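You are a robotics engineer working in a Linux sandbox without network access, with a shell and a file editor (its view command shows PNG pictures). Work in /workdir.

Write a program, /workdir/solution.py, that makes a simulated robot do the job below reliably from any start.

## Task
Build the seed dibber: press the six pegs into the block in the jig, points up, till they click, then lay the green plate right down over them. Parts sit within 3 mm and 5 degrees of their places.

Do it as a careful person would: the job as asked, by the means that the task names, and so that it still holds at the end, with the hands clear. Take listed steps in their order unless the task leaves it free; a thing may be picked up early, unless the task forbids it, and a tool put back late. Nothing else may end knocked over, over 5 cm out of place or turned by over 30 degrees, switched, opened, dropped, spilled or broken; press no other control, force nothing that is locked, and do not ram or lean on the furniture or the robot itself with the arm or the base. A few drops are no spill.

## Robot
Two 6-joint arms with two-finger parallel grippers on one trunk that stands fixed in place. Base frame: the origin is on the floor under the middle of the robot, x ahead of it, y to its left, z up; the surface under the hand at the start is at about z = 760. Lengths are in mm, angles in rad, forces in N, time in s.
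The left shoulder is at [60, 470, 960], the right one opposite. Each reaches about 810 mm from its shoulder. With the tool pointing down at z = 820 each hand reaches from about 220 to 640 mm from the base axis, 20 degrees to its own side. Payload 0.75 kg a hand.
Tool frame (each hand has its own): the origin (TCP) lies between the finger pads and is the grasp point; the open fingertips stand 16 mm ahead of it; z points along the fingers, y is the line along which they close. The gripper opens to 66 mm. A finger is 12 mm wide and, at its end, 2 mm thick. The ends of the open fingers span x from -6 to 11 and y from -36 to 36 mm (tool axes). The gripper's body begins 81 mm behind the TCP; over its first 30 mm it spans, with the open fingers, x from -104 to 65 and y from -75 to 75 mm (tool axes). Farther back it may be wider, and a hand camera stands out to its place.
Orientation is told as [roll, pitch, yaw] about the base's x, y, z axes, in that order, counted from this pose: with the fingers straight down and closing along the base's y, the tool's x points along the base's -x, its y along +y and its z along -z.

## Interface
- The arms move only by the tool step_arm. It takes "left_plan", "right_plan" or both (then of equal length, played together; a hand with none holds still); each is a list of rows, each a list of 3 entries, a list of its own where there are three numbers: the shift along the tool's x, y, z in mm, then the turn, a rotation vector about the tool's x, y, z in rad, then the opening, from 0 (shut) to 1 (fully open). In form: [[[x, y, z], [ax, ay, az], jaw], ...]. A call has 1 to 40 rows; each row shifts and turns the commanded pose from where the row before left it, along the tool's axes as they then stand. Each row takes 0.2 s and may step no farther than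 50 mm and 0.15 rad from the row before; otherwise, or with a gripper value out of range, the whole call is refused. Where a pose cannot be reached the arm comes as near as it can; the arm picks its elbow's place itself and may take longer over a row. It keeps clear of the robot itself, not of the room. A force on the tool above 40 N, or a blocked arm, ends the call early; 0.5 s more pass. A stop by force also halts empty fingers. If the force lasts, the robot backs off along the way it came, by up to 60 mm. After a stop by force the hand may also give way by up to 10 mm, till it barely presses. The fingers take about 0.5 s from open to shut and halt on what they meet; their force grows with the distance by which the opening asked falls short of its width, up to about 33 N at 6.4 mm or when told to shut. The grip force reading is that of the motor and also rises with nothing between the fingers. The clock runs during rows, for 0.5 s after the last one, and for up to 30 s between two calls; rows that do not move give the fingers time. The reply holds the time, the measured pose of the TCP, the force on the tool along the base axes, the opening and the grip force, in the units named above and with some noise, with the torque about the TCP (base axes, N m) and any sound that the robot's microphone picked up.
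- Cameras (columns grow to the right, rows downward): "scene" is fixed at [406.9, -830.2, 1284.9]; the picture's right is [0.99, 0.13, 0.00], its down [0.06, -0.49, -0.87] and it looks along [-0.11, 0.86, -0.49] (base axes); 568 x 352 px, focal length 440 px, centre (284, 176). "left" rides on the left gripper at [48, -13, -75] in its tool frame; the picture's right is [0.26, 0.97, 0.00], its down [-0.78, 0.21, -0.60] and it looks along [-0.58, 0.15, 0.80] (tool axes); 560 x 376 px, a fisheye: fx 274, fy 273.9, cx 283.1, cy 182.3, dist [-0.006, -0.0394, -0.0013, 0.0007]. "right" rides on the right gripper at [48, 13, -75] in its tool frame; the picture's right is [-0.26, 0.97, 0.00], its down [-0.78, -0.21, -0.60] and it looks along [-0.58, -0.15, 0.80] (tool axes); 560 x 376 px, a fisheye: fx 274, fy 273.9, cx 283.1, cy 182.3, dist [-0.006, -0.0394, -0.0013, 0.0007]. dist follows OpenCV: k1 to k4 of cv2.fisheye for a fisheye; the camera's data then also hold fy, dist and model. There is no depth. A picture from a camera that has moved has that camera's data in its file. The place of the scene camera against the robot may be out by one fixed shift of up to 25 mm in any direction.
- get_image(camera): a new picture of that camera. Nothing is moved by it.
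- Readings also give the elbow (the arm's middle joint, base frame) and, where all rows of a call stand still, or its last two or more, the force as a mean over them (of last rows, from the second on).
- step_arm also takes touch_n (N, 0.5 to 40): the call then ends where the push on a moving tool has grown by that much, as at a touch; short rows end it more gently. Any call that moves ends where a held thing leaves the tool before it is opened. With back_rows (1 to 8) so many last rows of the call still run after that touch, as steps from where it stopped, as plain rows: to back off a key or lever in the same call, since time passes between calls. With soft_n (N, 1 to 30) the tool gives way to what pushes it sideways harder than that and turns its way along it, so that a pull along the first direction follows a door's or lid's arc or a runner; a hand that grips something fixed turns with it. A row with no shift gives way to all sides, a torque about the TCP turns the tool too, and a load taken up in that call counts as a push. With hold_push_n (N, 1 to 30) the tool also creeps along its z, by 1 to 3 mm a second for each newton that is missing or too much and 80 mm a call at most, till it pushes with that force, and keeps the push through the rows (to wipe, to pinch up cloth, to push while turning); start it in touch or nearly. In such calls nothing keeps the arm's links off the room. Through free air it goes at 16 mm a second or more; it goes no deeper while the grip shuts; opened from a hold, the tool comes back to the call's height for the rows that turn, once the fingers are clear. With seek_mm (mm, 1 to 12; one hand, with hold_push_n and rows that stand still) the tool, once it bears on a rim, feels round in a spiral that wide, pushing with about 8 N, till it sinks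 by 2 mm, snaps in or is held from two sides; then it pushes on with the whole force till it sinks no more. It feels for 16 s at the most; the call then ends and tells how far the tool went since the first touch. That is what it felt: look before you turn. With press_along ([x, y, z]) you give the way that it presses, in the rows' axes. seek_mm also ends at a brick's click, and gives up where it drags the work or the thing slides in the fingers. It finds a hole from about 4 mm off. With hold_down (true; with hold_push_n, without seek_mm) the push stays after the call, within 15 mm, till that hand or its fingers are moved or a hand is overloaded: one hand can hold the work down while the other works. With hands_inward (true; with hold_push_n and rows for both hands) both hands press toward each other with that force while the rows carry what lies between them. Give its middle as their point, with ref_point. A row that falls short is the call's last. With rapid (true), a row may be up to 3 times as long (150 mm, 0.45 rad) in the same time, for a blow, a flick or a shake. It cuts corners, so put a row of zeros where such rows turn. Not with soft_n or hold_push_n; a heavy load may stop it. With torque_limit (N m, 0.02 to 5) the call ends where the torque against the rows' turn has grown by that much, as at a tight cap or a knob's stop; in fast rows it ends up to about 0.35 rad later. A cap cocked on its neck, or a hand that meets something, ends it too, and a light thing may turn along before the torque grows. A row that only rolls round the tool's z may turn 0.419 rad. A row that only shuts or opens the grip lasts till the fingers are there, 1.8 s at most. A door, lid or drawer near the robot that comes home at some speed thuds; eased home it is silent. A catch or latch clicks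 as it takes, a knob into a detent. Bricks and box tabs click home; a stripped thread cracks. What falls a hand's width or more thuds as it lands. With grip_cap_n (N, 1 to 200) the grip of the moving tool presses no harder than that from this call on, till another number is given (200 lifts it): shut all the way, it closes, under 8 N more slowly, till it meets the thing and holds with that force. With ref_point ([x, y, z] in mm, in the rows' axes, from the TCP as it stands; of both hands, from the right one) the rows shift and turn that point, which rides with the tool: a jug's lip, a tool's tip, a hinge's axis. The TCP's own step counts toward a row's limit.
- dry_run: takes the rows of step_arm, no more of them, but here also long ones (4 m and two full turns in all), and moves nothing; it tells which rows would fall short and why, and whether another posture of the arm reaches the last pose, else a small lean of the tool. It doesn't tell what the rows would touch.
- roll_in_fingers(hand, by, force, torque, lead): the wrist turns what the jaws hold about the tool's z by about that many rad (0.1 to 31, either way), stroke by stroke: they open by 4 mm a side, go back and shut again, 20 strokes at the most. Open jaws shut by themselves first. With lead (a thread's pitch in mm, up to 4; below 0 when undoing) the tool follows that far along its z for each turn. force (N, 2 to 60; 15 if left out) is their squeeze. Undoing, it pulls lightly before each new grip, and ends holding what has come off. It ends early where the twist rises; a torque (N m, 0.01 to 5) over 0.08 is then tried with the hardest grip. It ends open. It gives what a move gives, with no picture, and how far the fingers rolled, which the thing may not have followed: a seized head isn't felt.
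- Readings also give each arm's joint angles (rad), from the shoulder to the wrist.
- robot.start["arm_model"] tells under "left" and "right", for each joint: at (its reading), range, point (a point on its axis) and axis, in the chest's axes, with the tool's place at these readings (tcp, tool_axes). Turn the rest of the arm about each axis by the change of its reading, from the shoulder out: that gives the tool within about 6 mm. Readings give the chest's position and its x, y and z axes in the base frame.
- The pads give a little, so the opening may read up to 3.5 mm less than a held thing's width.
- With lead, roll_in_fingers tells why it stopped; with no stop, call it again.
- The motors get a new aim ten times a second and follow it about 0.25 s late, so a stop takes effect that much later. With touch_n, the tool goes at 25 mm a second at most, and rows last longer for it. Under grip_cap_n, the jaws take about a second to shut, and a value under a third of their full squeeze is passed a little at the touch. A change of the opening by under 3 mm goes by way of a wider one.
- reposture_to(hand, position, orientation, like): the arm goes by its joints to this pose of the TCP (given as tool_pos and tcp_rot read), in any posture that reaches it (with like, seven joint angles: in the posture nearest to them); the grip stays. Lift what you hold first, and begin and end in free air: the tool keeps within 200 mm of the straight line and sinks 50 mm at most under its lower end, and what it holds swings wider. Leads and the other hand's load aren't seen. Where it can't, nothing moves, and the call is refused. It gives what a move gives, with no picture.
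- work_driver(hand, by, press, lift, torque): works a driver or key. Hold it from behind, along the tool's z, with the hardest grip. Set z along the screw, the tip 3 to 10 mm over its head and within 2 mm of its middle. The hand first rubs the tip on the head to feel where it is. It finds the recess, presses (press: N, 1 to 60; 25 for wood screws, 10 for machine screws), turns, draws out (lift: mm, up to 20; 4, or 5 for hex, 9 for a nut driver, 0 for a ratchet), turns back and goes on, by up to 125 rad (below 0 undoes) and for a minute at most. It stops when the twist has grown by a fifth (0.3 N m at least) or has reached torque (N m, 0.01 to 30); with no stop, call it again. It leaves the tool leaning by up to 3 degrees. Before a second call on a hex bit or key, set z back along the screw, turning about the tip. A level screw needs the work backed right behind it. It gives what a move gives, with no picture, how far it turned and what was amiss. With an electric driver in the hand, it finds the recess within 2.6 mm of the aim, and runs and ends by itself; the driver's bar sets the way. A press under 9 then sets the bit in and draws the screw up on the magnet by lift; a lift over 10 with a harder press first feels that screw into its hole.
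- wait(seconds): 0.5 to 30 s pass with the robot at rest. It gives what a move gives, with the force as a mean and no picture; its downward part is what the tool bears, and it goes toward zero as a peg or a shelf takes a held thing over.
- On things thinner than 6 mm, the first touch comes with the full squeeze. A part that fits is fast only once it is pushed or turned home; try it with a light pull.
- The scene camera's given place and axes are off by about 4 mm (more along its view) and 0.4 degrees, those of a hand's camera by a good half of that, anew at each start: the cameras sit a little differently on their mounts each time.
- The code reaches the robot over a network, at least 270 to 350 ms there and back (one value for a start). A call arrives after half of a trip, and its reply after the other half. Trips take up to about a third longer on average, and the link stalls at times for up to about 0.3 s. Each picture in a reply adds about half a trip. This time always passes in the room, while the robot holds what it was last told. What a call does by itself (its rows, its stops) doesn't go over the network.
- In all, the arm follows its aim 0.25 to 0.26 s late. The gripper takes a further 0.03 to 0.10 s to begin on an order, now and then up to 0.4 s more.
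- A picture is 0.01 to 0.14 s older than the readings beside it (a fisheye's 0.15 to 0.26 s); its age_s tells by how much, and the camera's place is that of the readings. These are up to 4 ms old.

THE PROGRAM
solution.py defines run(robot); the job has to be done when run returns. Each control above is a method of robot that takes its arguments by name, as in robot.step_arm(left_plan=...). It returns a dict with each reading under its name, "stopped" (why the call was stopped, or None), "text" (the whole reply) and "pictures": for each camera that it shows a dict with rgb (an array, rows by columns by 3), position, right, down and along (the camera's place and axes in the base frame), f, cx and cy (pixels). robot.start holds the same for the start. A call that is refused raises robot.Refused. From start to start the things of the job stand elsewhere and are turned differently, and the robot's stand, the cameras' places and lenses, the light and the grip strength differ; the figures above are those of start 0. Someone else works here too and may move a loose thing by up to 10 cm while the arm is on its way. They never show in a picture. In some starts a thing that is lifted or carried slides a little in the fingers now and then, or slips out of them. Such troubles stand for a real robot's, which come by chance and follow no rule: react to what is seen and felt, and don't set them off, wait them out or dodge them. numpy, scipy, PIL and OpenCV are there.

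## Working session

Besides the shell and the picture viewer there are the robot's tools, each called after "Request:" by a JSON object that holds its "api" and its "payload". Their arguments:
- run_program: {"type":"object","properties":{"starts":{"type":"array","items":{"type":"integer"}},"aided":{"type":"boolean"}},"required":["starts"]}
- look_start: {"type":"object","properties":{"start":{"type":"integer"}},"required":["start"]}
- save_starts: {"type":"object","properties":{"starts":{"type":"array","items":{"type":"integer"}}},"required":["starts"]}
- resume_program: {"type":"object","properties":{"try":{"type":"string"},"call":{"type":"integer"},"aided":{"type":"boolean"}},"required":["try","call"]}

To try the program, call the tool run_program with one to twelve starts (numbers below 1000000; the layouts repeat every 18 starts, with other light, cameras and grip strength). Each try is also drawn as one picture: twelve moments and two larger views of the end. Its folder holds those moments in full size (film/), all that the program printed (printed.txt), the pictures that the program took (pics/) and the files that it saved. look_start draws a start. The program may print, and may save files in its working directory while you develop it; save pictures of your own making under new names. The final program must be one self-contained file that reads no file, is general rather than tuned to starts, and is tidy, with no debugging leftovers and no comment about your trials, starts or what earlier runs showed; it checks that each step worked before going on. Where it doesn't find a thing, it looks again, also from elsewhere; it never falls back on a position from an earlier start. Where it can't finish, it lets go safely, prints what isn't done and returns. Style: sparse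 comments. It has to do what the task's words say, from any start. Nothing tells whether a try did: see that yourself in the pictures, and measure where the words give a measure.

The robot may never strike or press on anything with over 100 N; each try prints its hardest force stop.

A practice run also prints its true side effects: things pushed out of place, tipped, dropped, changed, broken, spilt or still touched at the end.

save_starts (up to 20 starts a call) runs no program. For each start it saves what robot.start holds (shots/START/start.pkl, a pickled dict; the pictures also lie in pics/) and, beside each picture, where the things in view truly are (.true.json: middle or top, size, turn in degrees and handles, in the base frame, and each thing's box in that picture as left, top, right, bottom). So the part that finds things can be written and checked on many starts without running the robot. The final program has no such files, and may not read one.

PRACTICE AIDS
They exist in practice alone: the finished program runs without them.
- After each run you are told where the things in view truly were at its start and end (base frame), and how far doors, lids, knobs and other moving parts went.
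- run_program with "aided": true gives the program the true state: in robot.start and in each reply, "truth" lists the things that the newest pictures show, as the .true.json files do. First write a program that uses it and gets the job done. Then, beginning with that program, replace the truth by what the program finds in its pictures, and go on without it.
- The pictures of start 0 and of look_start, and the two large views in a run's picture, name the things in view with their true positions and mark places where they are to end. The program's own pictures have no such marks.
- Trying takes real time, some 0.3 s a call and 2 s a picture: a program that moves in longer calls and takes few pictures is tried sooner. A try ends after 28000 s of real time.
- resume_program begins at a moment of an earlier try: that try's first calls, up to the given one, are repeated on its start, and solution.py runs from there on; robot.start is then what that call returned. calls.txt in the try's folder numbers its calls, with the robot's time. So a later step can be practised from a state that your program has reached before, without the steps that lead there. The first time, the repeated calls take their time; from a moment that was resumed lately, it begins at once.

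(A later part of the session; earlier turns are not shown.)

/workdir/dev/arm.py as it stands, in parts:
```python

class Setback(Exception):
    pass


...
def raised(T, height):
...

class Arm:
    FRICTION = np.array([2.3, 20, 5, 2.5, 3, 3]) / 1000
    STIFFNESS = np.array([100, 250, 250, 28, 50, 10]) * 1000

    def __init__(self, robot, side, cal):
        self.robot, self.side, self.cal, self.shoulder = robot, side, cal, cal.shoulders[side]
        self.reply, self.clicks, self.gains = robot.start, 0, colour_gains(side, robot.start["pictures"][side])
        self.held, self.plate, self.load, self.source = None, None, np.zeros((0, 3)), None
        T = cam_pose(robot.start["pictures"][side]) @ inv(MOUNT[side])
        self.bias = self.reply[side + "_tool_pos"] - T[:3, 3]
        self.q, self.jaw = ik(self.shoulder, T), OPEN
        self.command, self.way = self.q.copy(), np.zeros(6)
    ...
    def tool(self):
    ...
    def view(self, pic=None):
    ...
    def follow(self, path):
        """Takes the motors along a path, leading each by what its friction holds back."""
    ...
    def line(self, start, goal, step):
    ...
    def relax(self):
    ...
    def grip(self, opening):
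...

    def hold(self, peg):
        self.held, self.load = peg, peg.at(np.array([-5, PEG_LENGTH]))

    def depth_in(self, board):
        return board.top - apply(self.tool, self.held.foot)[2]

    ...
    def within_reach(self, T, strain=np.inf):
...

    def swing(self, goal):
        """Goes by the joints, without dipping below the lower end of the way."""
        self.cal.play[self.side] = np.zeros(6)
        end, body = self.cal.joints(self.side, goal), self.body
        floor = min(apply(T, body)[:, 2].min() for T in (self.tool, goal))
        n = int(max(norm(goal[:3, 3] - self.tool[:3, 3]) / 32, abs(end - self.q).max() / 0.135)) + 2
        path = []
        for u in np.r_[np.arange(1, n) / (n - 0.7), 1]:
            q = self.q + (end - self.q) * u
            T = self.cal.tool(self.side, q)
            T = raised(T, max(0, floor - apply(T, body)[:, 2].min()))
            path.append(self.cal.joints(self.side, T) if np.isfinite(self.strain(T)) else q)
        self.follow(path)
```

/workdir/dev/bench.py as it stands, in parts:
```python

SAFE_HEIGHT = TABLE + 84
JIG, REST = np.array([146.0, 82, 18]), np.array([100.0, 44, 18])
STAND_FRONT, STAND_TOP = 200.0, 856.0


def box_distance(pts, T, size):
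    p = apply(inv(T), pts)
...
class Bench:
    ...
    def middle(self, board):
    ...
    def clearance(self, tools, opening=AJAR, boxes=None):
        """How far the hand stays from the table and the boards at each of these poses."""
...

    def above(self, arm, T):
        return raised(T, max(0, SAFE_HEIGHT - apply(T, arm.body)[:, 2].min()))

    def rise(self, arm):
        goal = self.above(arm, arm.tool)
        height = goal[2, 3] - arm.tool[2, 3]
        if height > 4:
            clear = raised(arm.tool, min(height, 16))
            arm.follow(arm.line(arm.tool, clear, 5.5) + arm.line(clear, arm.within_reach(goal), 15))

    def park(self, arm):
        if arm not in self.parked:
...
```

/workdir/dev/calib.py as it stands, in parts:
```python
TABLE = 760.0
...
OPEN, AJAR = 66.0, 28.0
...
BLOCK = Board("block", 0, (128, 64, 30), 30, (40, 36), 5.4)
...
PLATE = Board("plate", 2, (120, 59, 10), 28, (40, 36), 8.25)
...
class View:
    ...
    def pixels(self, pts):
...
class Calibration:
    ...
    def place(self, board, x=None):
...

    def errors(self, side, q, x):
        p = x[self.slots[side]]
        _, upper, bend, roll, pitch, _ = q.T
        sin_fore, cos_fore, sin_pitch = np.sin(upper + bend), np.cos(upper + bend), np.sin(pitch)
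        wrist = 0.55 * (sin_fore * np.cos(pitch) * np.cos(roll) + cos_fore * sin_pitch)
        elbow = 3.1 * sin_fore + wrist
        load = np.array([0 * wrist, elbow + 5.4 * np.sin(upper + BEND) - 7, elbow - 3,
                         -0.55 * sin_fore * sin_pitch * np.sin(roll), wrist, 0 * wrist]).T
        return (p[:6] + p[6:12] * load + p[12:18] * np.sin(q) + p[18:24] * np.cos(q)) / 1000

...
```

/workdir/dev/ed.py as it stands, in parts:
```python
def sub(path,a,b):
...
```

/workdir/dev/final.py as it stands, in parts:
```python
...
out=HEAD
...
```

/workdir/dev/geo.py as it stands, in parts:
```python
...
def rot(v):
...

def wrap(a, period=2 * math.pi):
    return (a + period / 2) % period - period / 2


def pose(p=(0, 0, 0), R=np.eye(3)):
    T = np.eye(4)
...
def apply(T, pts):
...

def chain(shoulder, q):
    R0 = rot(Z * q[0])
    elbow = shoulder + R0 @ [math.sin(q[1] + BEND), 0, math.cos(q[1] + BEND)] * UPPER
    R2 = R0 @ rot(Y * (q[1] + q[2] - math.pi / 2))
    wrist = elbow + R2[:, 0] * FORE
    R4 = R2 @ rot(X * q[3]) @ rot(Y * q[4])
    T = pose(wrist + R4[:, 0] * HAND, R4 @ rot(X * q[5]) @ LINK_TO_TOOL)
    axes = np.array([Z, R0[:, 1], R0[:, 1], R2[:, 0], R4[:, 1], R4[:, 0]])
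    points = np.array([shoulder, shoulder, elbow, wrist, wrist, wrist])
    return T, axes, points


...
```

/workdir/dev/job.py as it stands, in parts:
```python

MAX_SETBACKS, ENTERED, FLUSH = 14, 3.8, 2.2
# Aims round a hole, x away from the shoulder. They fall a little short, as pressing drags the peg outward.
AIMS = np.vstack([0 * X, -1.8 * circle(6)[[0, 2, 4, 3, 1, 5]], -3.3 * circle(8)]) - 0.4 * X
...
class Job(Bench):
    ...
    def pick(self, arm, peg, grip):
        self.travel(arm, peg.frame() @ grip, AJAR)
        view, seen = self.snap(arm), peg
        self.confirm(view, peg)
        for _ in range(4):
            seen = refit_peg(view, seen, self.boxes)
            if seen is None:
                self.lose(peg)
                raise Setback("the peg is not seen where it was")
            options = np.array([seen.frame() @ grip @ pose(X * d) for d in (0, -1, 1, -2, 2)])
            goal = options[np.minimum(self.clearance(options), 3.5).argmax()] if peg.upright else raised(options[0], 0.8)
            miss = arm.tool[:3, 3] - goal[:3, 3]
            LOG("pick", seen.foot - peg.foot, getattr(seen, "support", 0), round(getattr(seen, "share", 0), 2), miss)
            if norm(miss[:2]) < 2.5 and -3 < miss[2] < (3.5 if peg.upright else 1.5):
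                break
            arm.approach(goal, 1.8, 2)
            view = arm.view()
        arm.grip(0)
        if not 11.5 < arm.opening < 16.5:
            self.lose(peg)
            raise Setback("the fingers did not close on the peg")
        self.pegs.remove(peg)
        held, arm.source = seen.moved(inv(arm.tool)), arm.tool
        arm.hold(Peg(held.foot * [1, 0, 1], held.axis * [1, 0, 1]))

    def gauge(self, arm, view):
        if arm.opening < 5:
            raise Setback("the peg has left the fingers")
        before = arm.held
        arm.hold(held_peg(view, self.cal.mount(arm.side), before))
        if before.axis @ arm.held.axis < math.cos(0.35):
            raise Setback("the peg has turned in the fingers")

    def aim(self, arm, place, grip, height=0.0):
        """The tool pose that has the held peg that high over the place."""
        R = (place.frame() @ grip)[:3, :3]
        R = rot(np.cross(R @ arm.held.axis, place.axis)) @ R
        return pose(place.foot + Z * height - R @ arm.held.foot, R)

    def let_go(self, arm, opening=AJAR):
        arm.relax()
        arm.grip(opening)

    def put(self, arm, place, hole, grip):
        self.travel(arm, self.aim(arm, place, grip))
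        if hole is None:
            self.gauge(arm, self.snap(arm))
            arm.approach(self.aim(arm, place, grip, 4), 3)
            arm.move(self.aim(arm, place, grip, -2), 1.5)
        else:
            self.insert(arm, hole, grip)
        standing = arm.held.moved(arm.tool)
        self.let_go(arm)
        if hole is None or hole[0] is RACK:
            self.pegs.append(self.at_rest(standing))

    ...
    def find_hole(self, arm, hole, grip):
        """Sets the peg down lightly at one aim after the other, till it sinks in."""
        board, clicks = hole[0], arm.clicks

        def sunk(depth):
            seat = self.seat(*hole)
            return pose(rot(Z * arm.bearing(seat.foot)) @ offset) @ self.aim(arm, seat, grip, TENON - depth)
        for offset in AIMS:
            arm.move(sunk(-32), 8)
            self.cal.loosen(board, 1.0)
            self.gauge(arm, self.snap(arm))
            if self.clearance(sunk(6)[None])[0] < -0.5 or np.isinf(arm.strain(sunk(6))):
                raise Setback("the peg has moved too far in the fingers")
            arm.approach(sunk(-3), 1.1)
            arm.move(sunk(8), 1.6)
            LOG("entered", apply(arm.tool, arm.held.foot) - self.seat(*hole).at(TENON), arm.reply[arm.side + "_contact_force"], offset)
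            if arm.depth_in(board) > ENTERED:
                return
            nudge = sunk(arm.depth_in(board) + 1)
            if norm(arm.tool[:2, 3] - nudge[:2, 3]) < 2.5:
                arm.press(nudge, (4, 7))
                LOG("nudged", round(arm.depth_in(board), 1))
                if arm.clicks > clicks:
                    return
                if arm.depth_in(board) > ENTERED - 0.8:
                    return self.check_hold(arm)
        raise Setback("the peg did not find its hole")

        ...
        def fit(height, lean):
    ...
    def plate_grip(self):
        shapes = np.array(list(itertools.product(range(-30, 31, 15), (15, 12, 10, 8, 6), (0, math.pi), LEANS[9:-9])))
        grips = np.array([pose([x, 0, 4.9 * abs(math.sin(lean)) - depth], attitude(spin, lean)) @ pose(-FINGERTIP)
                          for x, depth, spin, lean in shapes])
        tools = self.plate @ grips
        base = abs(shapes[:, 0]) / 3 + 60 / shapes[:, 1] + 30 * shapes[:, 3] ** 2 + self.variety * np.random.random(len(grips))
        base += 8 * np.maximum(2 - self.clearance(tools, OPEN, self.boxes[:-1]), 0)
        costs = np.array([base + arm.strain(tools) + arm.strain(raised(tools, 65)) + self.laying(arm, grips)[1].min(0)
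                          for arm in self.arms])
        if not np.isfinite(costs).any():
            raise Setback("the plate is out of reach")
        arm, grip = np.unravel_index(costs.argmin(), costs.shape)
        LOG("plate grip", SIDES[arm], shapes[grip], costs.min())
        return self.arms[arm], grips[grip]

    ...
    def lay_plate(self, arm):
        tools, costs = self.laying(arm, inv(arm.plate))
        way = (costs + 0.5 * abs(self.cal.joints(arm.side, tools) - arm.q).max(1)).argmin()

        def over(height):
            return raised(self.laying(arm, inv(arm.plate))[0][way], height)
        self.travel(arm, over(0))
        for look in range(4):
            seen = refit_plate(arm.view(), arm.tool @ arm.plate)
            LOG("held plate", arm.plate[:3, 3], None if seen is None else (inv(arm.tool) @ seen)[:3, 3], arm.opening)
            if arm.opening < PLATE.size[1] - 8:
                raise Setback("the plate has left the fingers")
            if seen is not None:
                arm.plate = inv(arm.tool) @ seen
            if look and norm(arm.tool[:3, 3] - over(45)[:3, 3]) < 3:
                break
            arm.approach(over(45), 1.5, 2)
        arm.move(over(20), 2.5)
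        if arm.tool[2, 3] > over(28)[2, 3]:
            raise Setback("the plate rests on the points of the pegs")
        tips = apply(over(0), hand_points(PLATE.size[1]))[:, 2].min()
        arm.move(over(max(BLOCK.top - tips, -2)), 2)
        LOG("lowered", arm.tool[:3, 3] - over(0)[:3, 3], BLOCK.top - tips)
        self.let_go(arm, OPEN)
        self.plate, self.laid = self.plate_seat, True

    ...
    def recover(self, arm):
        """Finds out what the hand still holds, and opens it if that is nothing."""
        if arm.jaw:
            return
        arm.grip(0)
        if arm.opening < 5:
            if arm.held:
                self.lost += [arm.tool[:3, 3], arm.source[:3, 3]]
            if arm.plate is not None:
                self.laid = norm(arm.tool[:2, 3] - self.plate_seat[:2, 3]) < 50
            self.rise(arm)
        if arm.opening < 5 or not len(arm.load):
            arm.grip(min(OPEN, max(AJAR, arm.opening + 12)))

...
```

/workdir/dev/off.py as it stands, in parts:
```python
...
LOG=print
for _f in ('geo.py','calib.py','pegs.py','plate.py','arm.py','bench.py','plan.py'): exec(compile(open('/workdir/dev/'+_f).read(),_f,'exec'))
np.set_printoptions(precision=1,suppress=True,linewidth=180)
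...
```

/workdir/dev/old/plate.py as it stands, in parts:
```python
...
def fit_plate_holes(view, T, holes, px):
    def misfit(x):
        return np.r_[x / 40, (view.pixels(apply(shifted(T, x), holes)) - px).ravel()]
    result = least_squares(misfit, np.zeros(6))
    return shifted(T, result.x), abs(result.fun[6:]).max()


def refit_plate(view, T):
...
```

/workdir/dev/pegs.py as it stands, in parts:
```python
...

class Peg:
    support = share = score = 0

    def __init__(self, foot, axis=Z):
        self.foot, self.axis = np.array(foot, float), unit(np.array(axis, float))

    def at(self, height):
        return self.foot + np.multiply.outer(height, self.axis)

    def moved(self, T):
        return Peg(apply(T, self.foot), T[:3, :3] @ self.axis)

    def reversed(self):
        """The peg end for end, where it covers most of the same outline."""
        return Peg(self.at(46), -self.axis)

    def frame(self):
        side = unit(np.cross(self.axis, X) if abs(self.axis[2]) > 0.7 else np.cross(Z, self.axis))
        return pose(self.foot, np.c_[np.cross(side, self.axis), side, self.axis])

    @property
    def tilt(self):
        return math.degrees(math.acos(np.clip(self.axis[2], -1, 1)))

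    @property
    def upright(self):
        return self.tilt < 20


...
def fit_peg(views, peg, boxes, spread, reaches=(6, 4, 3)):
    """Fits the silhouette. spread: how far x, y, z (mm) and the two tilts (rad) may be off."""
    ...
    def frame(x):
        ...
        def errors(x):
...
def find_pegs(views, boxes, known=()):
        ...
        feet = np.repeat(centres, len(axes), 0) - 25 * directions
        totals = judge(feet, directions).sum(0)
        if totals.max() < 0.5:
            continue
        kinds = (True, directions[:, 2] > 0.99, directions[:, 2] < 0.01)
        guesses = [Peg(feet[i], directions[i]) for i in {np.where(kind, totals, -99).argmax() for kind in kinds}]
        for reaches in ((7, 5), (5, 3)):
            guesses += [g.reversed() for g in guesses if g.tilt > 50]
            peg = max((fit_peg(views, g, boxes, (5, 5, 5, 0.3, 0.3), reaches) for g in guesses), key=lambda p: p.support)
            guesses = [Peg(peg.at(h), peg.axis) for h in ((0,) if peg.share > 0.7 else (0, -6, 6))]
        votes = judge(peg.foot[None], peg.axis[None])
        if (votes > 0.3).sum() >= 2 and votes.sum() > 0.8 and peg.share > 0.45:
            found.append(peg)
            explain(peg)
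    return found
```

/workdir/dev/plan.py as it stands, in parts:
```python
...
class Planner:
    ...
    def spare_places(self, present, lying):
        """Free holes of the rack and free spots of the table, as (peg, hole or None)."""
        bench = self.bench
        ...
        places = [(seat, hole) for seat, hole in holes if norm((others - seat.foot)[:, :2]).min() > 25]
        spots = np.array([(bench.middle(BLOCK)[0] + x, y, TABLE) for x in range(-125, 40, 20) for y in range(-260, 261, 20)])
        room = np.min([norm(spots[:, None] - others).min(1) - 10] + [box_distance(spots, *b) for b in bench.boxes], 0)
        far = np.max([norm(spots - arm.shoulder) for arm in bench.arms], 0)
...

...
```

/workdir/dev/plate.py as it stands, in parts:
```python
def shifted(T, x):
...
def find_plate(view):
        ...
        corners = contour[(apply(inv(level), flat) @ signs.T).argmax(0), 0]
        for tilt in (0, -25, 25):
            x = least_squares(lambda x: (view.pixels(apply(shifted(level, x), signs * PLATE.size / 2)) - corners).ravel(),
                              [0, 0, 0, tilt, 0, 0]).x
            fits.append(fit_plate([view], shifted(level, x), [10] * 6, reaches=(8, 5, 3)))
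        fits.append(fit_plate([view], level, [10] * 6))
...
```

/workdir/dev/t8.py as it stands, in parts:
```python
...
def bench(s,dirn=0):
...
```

```bash
cd /workdir/dev; mkdir -p old5; cp geo.py calib.py pegs.py plate.py arm.py bench.py plan.py job.py devtools.py old5/
cat > e21.py <<'EOF'
import re
exec(open('ed.py').read())
sub('geo.py','''def wrap(a, period=2 * math.pi):
    return (a + period / 2) % period - period / 2


''','')
sub('geo.py','''def chain(shoulder, q):
''','''def chain(shoulder, q):
    """The tool's pose, and each joint's axis with a point on it."""
''')
sub('pegs.py','''            peg = max((fit_peg(views, g, boxes, (5, 5, 5, 0.3, 0.3), reaches) for g in guesses), key=lambda p: p.support)
''','''            fits = [fit_peg(views, g, boxes, (5, 5, 5, 0.3, 0.3), reaches) for g in guesses]
            peg = max(fits, key=lambda fit: fit.support)
''')
sub('pegs.py','''class Peg:
''','''class Peg:
    """A peg's place. A fitted one also tells how many points of its outline were seen (support), and their share."""

''')
sub('plate.py','''        for tilt in (0, -25, 25):
            x = least_squares(lambda x: (view.pixels(apply(shifted(level, x), signs * PLATE.size / 2)) - corners).ravel(),
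                              [0, 0, 0, tilt, 0, 0]).x
''','''
        def misfit(x):
            return (view.pixels(apply(shifted(level, x), signs * PLATE.size / 2)) - corners).ravel()
        for tilt in (0, -25, 25):
            x = least_squares(misfit, [0, 0, 0, tilt, 0, 0]).x
''')
sub('plan.py','''        spots = np.array([(bench.middle(BLOCK)[0] + x, y, TABLE) for x in range(-125, 40, 20) for y in range(-260, 261, 20)])
''','''        rows = bench.middle(BLOCK)[0] + np.arange(-125, 40, 20)
        spots = np.array([(x, y, TABLE) for x in rows for y in range(-260, 261, 20)])
''')
sub('job.py','''            goal = options[np.minimum(self.clearance(options), 3.5).argmax()] if peg.upright else raised(options[0], 0.8)
''','''            roomiest = options[np.minimum(self.clearance(options), 3.5).argmax()]
            goal = roomiest if peg.upright else raised(options[0], 0.8)
''')
sub('job.py','''        base = abs(shapes[:, 0]) / 3 + 60 / shapes[:, 1] + 30 * shapes[:, 3] ** 2 + self.variety * np.random.random(len(grips))
''','''        offsets, depths, _, leans = shapes.T
        base = abs(offsets) / 3 + 60 / depths + 30 * leans ** 2 + self.variety * np.random.random(len(grips))
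''')
sub('job.py','''    def aim(self, arm, place, grip, height=0.0):
        """The tool pose that has the held peg that high over the place."""
        R = (place.frame() @ grip)[:3, :3]
        R = rot(np.cross(R @ arm.held.axis, place.axis)) @ R
        return pose(place.foot + Z * height - R @ arm.held.foot, R)

    def let_go(self, arm, opening=AJAR):
        arm.relax()
        arm.grip(opening)

''','')
sub('arm.py','''    def hold(self, peg):
''','''    def let_go(self, opening=AJAR):
        self.relax()
        self.grip(opening)

    def hold(self, peg):
''')
sub('arm.py','''    def depth_in(self, board):
''','''    def placing(self, place, grip, height=0.0):
        """The tool pose that has the held peg that high over the place."""
        R = (place.frame() @ grip)[:3, :3]
        R = rot(np.cross(R @ self.held.axis, place.axis)) @ R
        return pose(place.foot + Z * height - R @ self.held.foot, R)

    def depth_in(self, board):
''')
sub('bench.py','''    def above(self, arm, T):
        return raised(T, max(0, SAFE_HEIGHT - apply(T, arm.body)[:, 2].min()))

    def rise(self, arm):
        goal = self.above(arm, arm.tool)
        height = goal[2, 3] - arm.tool[2, 3]
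        if height > 4:
            clear = raised(arm.tool, min(height, 16))
            arm.follow(arm.line(arm.tool, clear, 5.5) + arm.line(clear, arm.within_reach(goal), 15))

''','')
sub('arm.py','''    def swing(self, goal):
''','''    def above(self, T):
        return raised(T, max(0, SAFE_HEIGHT - apply(T, self.body)[:, 2].min()))

    def rise(self):
        goal = self.above(self.tool)
        height = goal[2, 3] - self.tool[2, 3]
        if height > 4:
            clear = raised(self.tool, min(height, 16))
            self.follow(self.line(self.tool, clear, 5.5) + self.line(clear, self.within_reach(goal), 15))

    def swing(self, goal):
''')
sub('bench.py','SAFE_HEIGHT = TABLE + 84\n','')
sub('arm.py','''class Setback(Exception):
    pass
''','''SAFE_HEIGHT = TABLE + 84


class Setback(Exception):
    """A step did not work out."""
''')
sub('arm.py','''class Arm:
''','''class Arm:
    """One arm, steered by its joints, whose lag behind the command is learned as it moves."""

''')
for f in ('job.py','bench.py'):
    s=open(f).read()
    s=s.replace('self.aim(arm, ','arm.placing(').replace('self.let_go(arm, ','arm.let_go(').replace('self.let_go(arm)','arm.let_go()').replace('self.above(arm, ','arm.above(').replace('self.rise(arm)','arm.rise()')
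    open(f,'w').write(s)
sub('job.py','MAX_SETBACKS, ENTERED, FLUSH = 14, 3.8, 2.2\n','''MAX_SETBACKS, FLUSH = 14, 2.2
# Depths at which a peg counts as being in its hole, after setting it down and after a light push.
ENTERED, NUDGED_IN = 3.8, 3.0
''')
sub('job.py','ENTERED - 0.8','NUDGED_IN')
sub('job.py','''    def gauge(self, arm, view):
''','''    def gauge(self, arm, view):
        """Measures how the peg sits in the fingers."""
''')
sub('calib.py','''    def errors(self, side, q, x):
''','''    def errors(self, side, q, x):
        """How far each joint truly is from its motor: an offset, a sag under gravity and a wave."""
''')
EOF
python3 e21.py && python3 final.py; grep -n "#" ../solution.py; sed -n '/^# The job/,$p' ../solution.py | sed -n 1,175p
```

```text
1651 lines
once: ['run']
attrs never read set()
155:# Boards and calibration
513:# Seeing pegs
752:# Seeing the plate
835:# Moving an arm
1042:# The table
1084:        # The far side of the table holds other things, which aren't mapped.
1188:# Planning
1213:        # Only a lying peg may be taken off centre: it rolls to the middle as the fingers shut.
1324:# The job
1327:# Depths at which a peg counts as being in its hole, after setting it down and after a light push.
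1329:# Aims round a hole, x away from the shoulder. They fall a little short, as pressing drags the peg outward.
# The job

MAX_SETBACKS, FLUSH = 14, 2.2
# Depths at which a peg counts as being in its hole, after setting it down and after a light push.
ENTERED, NUDGED_IN = 3.8, 3.0
# Aims round a hole, x away from the shoulder. They fall a little short, as pressing drags the peg outward.
AIMS = np.vstack([0 * X, -1.8 * circle(6)[[0, 2, 4, 3, 1, 5]], -3.3 * circle(8)]) - 0.4 * X


@contextlib.contextmanager
def reported():
    """Prints what went wrong in a step, so that the job can go on or end in order."""
    try:
        yield
    except Exception as trouble:
        print("Setback:", trouble if isinstance(trouble, Setback) else repr(trouble))


class Job(Bench):
    variety, laid, done = 0.0, False, False

    def confirm(self, view, peg):
        """Checks from above the peg that things are still as the plan has them."""
        for gone in [p for p in self.pegs if absent(view, p, self.boxes)]:
            self.lose(gone)
            raise Setback("a peg is no longer where it was")
        if peg.tilt > 50:
            this, other = (refit_peg(view, p, self.boxes) or p for p in (peg, peg.reversed()))
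            if clearly_best(this, [other]) is other:
                self.pegs[self.pegs.index(peg)] = self.at_rest(other)
                raise Setback("the peg lies the other way round")

    def pick(self, arm, peg, grip):
        self.travel(arm, peg.frame() @ grip, AJAR)
        view, seen = self.snap(arm), peg
        self.confirm(view, peg)
        for _ in range(4):
            seen = refit_peg(view, seen, self.boxes)
            if seen is None:
                self.lose(peg)
                raise Setback("the peg is not seen where it was")
            options = np.array([seen.frame() @ grip @ pose(X * d) for d in (0, -1, 1, -2, 2)])
            roomiest = options[np.minimum(self.clearance(options), 3.5).argmax()]
            goal = roomiest if peg.upright else raised(options[0], 0.8)
            miss = arm.tool[:3, 3] - goal[:3, 3]
            if norm(miss[:2]) < 2.5 and -3 < miss[2] < (3.5 if peg.upright else 1.5):
                break
            arm.approach(goal, 1.8, 2)
            view = arm.view()
        arm.grip(0)
        if not 11.5 < arm.opening < 16.5:
            self.lose(peg)
            raise Setback("the fingers did not close on the peg")
        self.pegs.remove(peg)
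        held, arm.source = seen.moved(inv(arm.tool)), arm.tool
        arm.hold(Peg(held.foot * [1, 0, 1], held.axis * [1, 0, 1]))

    def gauge(self, arm, view):
        """Measures how the peg sits in the fingers."""
        if arm.opening < 5:
            raise Setback("the peg has left the fingers")
        before = arm.held
        arm.hold(held_peg(view, self.cal.mount(arm.side), before))
        if before.axis @ arm.held.axis < math.cos(0.35):
            raise Setback("the peg has turned in the fingers")

    def put(self, arm, place, hole, grip):
        self.travel(arm, arm.placing(place, grip))
        if hole is None:
            self.gauge(arm, self.snap(arm))
            arm.approach(arm.placing(place, grip, 4), 3)
            arm.move(arm.placing(place, grip, -2), 1.5)
        else:
            self.insert(arm, hole, grip)
        standing = arm.held.moved(arm.tool)
        arm.let_go()
        if hole is None or hole[0] is RACK:
            self.pegs.append(self.at_rest(standing))

    def check_hold(self, arm):
        """Like gauge, but keeps the peg's place in the fingers, which can't be seen well in a hole."""
        held = arm.held
        self.gauge(arm, arm.view())
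        arm.hold(held)

    def find_hole(self, arm, hole, grip):
        """Sets the peg down lightly at one aim after the other, till it sinks in."""
        board, clicks = hole[0], arm.clicks

        def sunk(depth):
            seat = self.seat(*hole)
            return pose(rot(Z * arm.bearing(seat.foot)) @ offset) @ arm.placing(seat, grip, TENON - depth)
        for offset in AIMS:
            arm.move(sunk(-32), 8)
            self.cal.loosen(board, 1.0)
            self.gauge(arm, self.snap(arm))
            if self.clearance(sunk(6)[None])[0] < -0.5 or np.isinf(arm.strain(sunk(6))):
                raise Setback("the peg has moved too far in the fingers")
            arm.approach(sunk(-3), 1.1)
            arm.move(sunk(8), 1.6)
            if arm.depth_in(board) > ENTERED:
                return
            nudge = sunk(arm.depth_in(board) + 1)
            if norm(arm.tool[:2, 3] - nudge[:2, 3]) < 2.5:
                arm.press(nudge, (4, 7))
                if arm.clicks > clicks:
                    return
                if arm.depth_in(board) > NUDGED_IN:
                    return self.check_hold(arm)
        raise Setback("the peg did not find its hole")

    def insert(self, arm, hole, grip):
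        """A peg that has entered is never drawn back, for it may lift the block; press_home sees to it."""
        (board, i), clicks = hole, arm.clicks
        self.find_hole(arm, hole, grip)
        if board is BLOCK:
            if arm.clicks == clicks:
                found = Peg(np.r_[apply(arm.tool, arm.held.foot)[:2], BLOCK.top - 8.5])
                arm.press(arm.placing(found, grip), (6, 12, 16, 17))
            if arm.clicks > clicks:
                self.clicked.add(i)
            else:
                arm.relax()
                self.check_hold(arm)
            self.filled.add(i)

    def peg_in_block(self, i, views):
        seat = self.seat(BLOCK, i)

        def fit(height, lean):
            return fit_peg(views, Peg(seat.at(height), Z + lean), self.boxes, (1.5, 1.5, 3, 0.02, 0.02), (9, 5, 3))
        peg = fit(2, 0)
        if peg.share < 0.6:
            peg = clearly_best(peg, (fit(height, lean) for height in (5, TENON) for lean in [0, *0.12 * circle(6)]))
        if peg.support < 12 or peg.share < 0.3 or peg.foot[2] > BLOCK.top - 2:
            self.filled.remove(i)
            self.lost.append(seat.foot)
            raise Setback("the peg is not in its hole")
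        return peg

    def press_home(self, i):
        """Takes the peg by its cone, where the fingers can't slide, and presses till it clicks."""
        arm, grip = Planner(self).grip_in_block(i)
        clicks = arm.clicks
        self.travel(arm, self.seat(BLOCK, i).frame() @ grip, AJAR)
        self.cal.loosen(BLOCK, 1.0)
        view = self.snap(arm)
        foot = view.on_plane(view.pixels(self.peg_in_block(i, [view]).at(TENON)), BLOCK.top + 3)
        goal = raised(Peg(foot).frame() @ grip, 5)
        arm.approach(goal, 1.3)
        arm.grip(0)
        if arm.opening > 5:
            arm.press(goal, (8, 14, 18, 22, 26))
        arm.let_go()
        if arm.clicks == clicks and self.peg_in_block(i, self.block_views()).at(TENON)[2] > BLOCK.top + 1.5:
            raise Setback("the peg did not click")
        self.clicked.add(i)

    def block_views(self):
        return [self.look(self.right, self.plate_seat[:3, 3], turn, 0.25, 190) for turn in (1.0, -1.0)]

    @property
    def plate_seat(self):
        return raised(self.cal.place(BLOCK), PLATE.size[2])

    def laying(self, arm, grips):
        """For grips on the plate, the tool's poses that lay it either way round, and their costs."""
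        tools = np.array([self.plate_seat @ pose(R=rot(Z * turn)) @ grips for turn in (0, math.pi)])
        return tools, arm.strain(tools) + arm.strain(raised(tools, 55))

    def plate_grip(self):
        shapes = np.array(list(itertools.product(range(-30, 31, 15), (15, 12, 10, 8, 6), (0, math.pi), LEANS[9:-9])))
        grips = np.array([pose([x, 0, 4.9 * abs(math.sin(lean)) - depth], attitude(spin, lean)) @ pose(-FINGERTIP)
                          for x, depth, spin, lean in shapes])
        tools = self.plate @ grips
```

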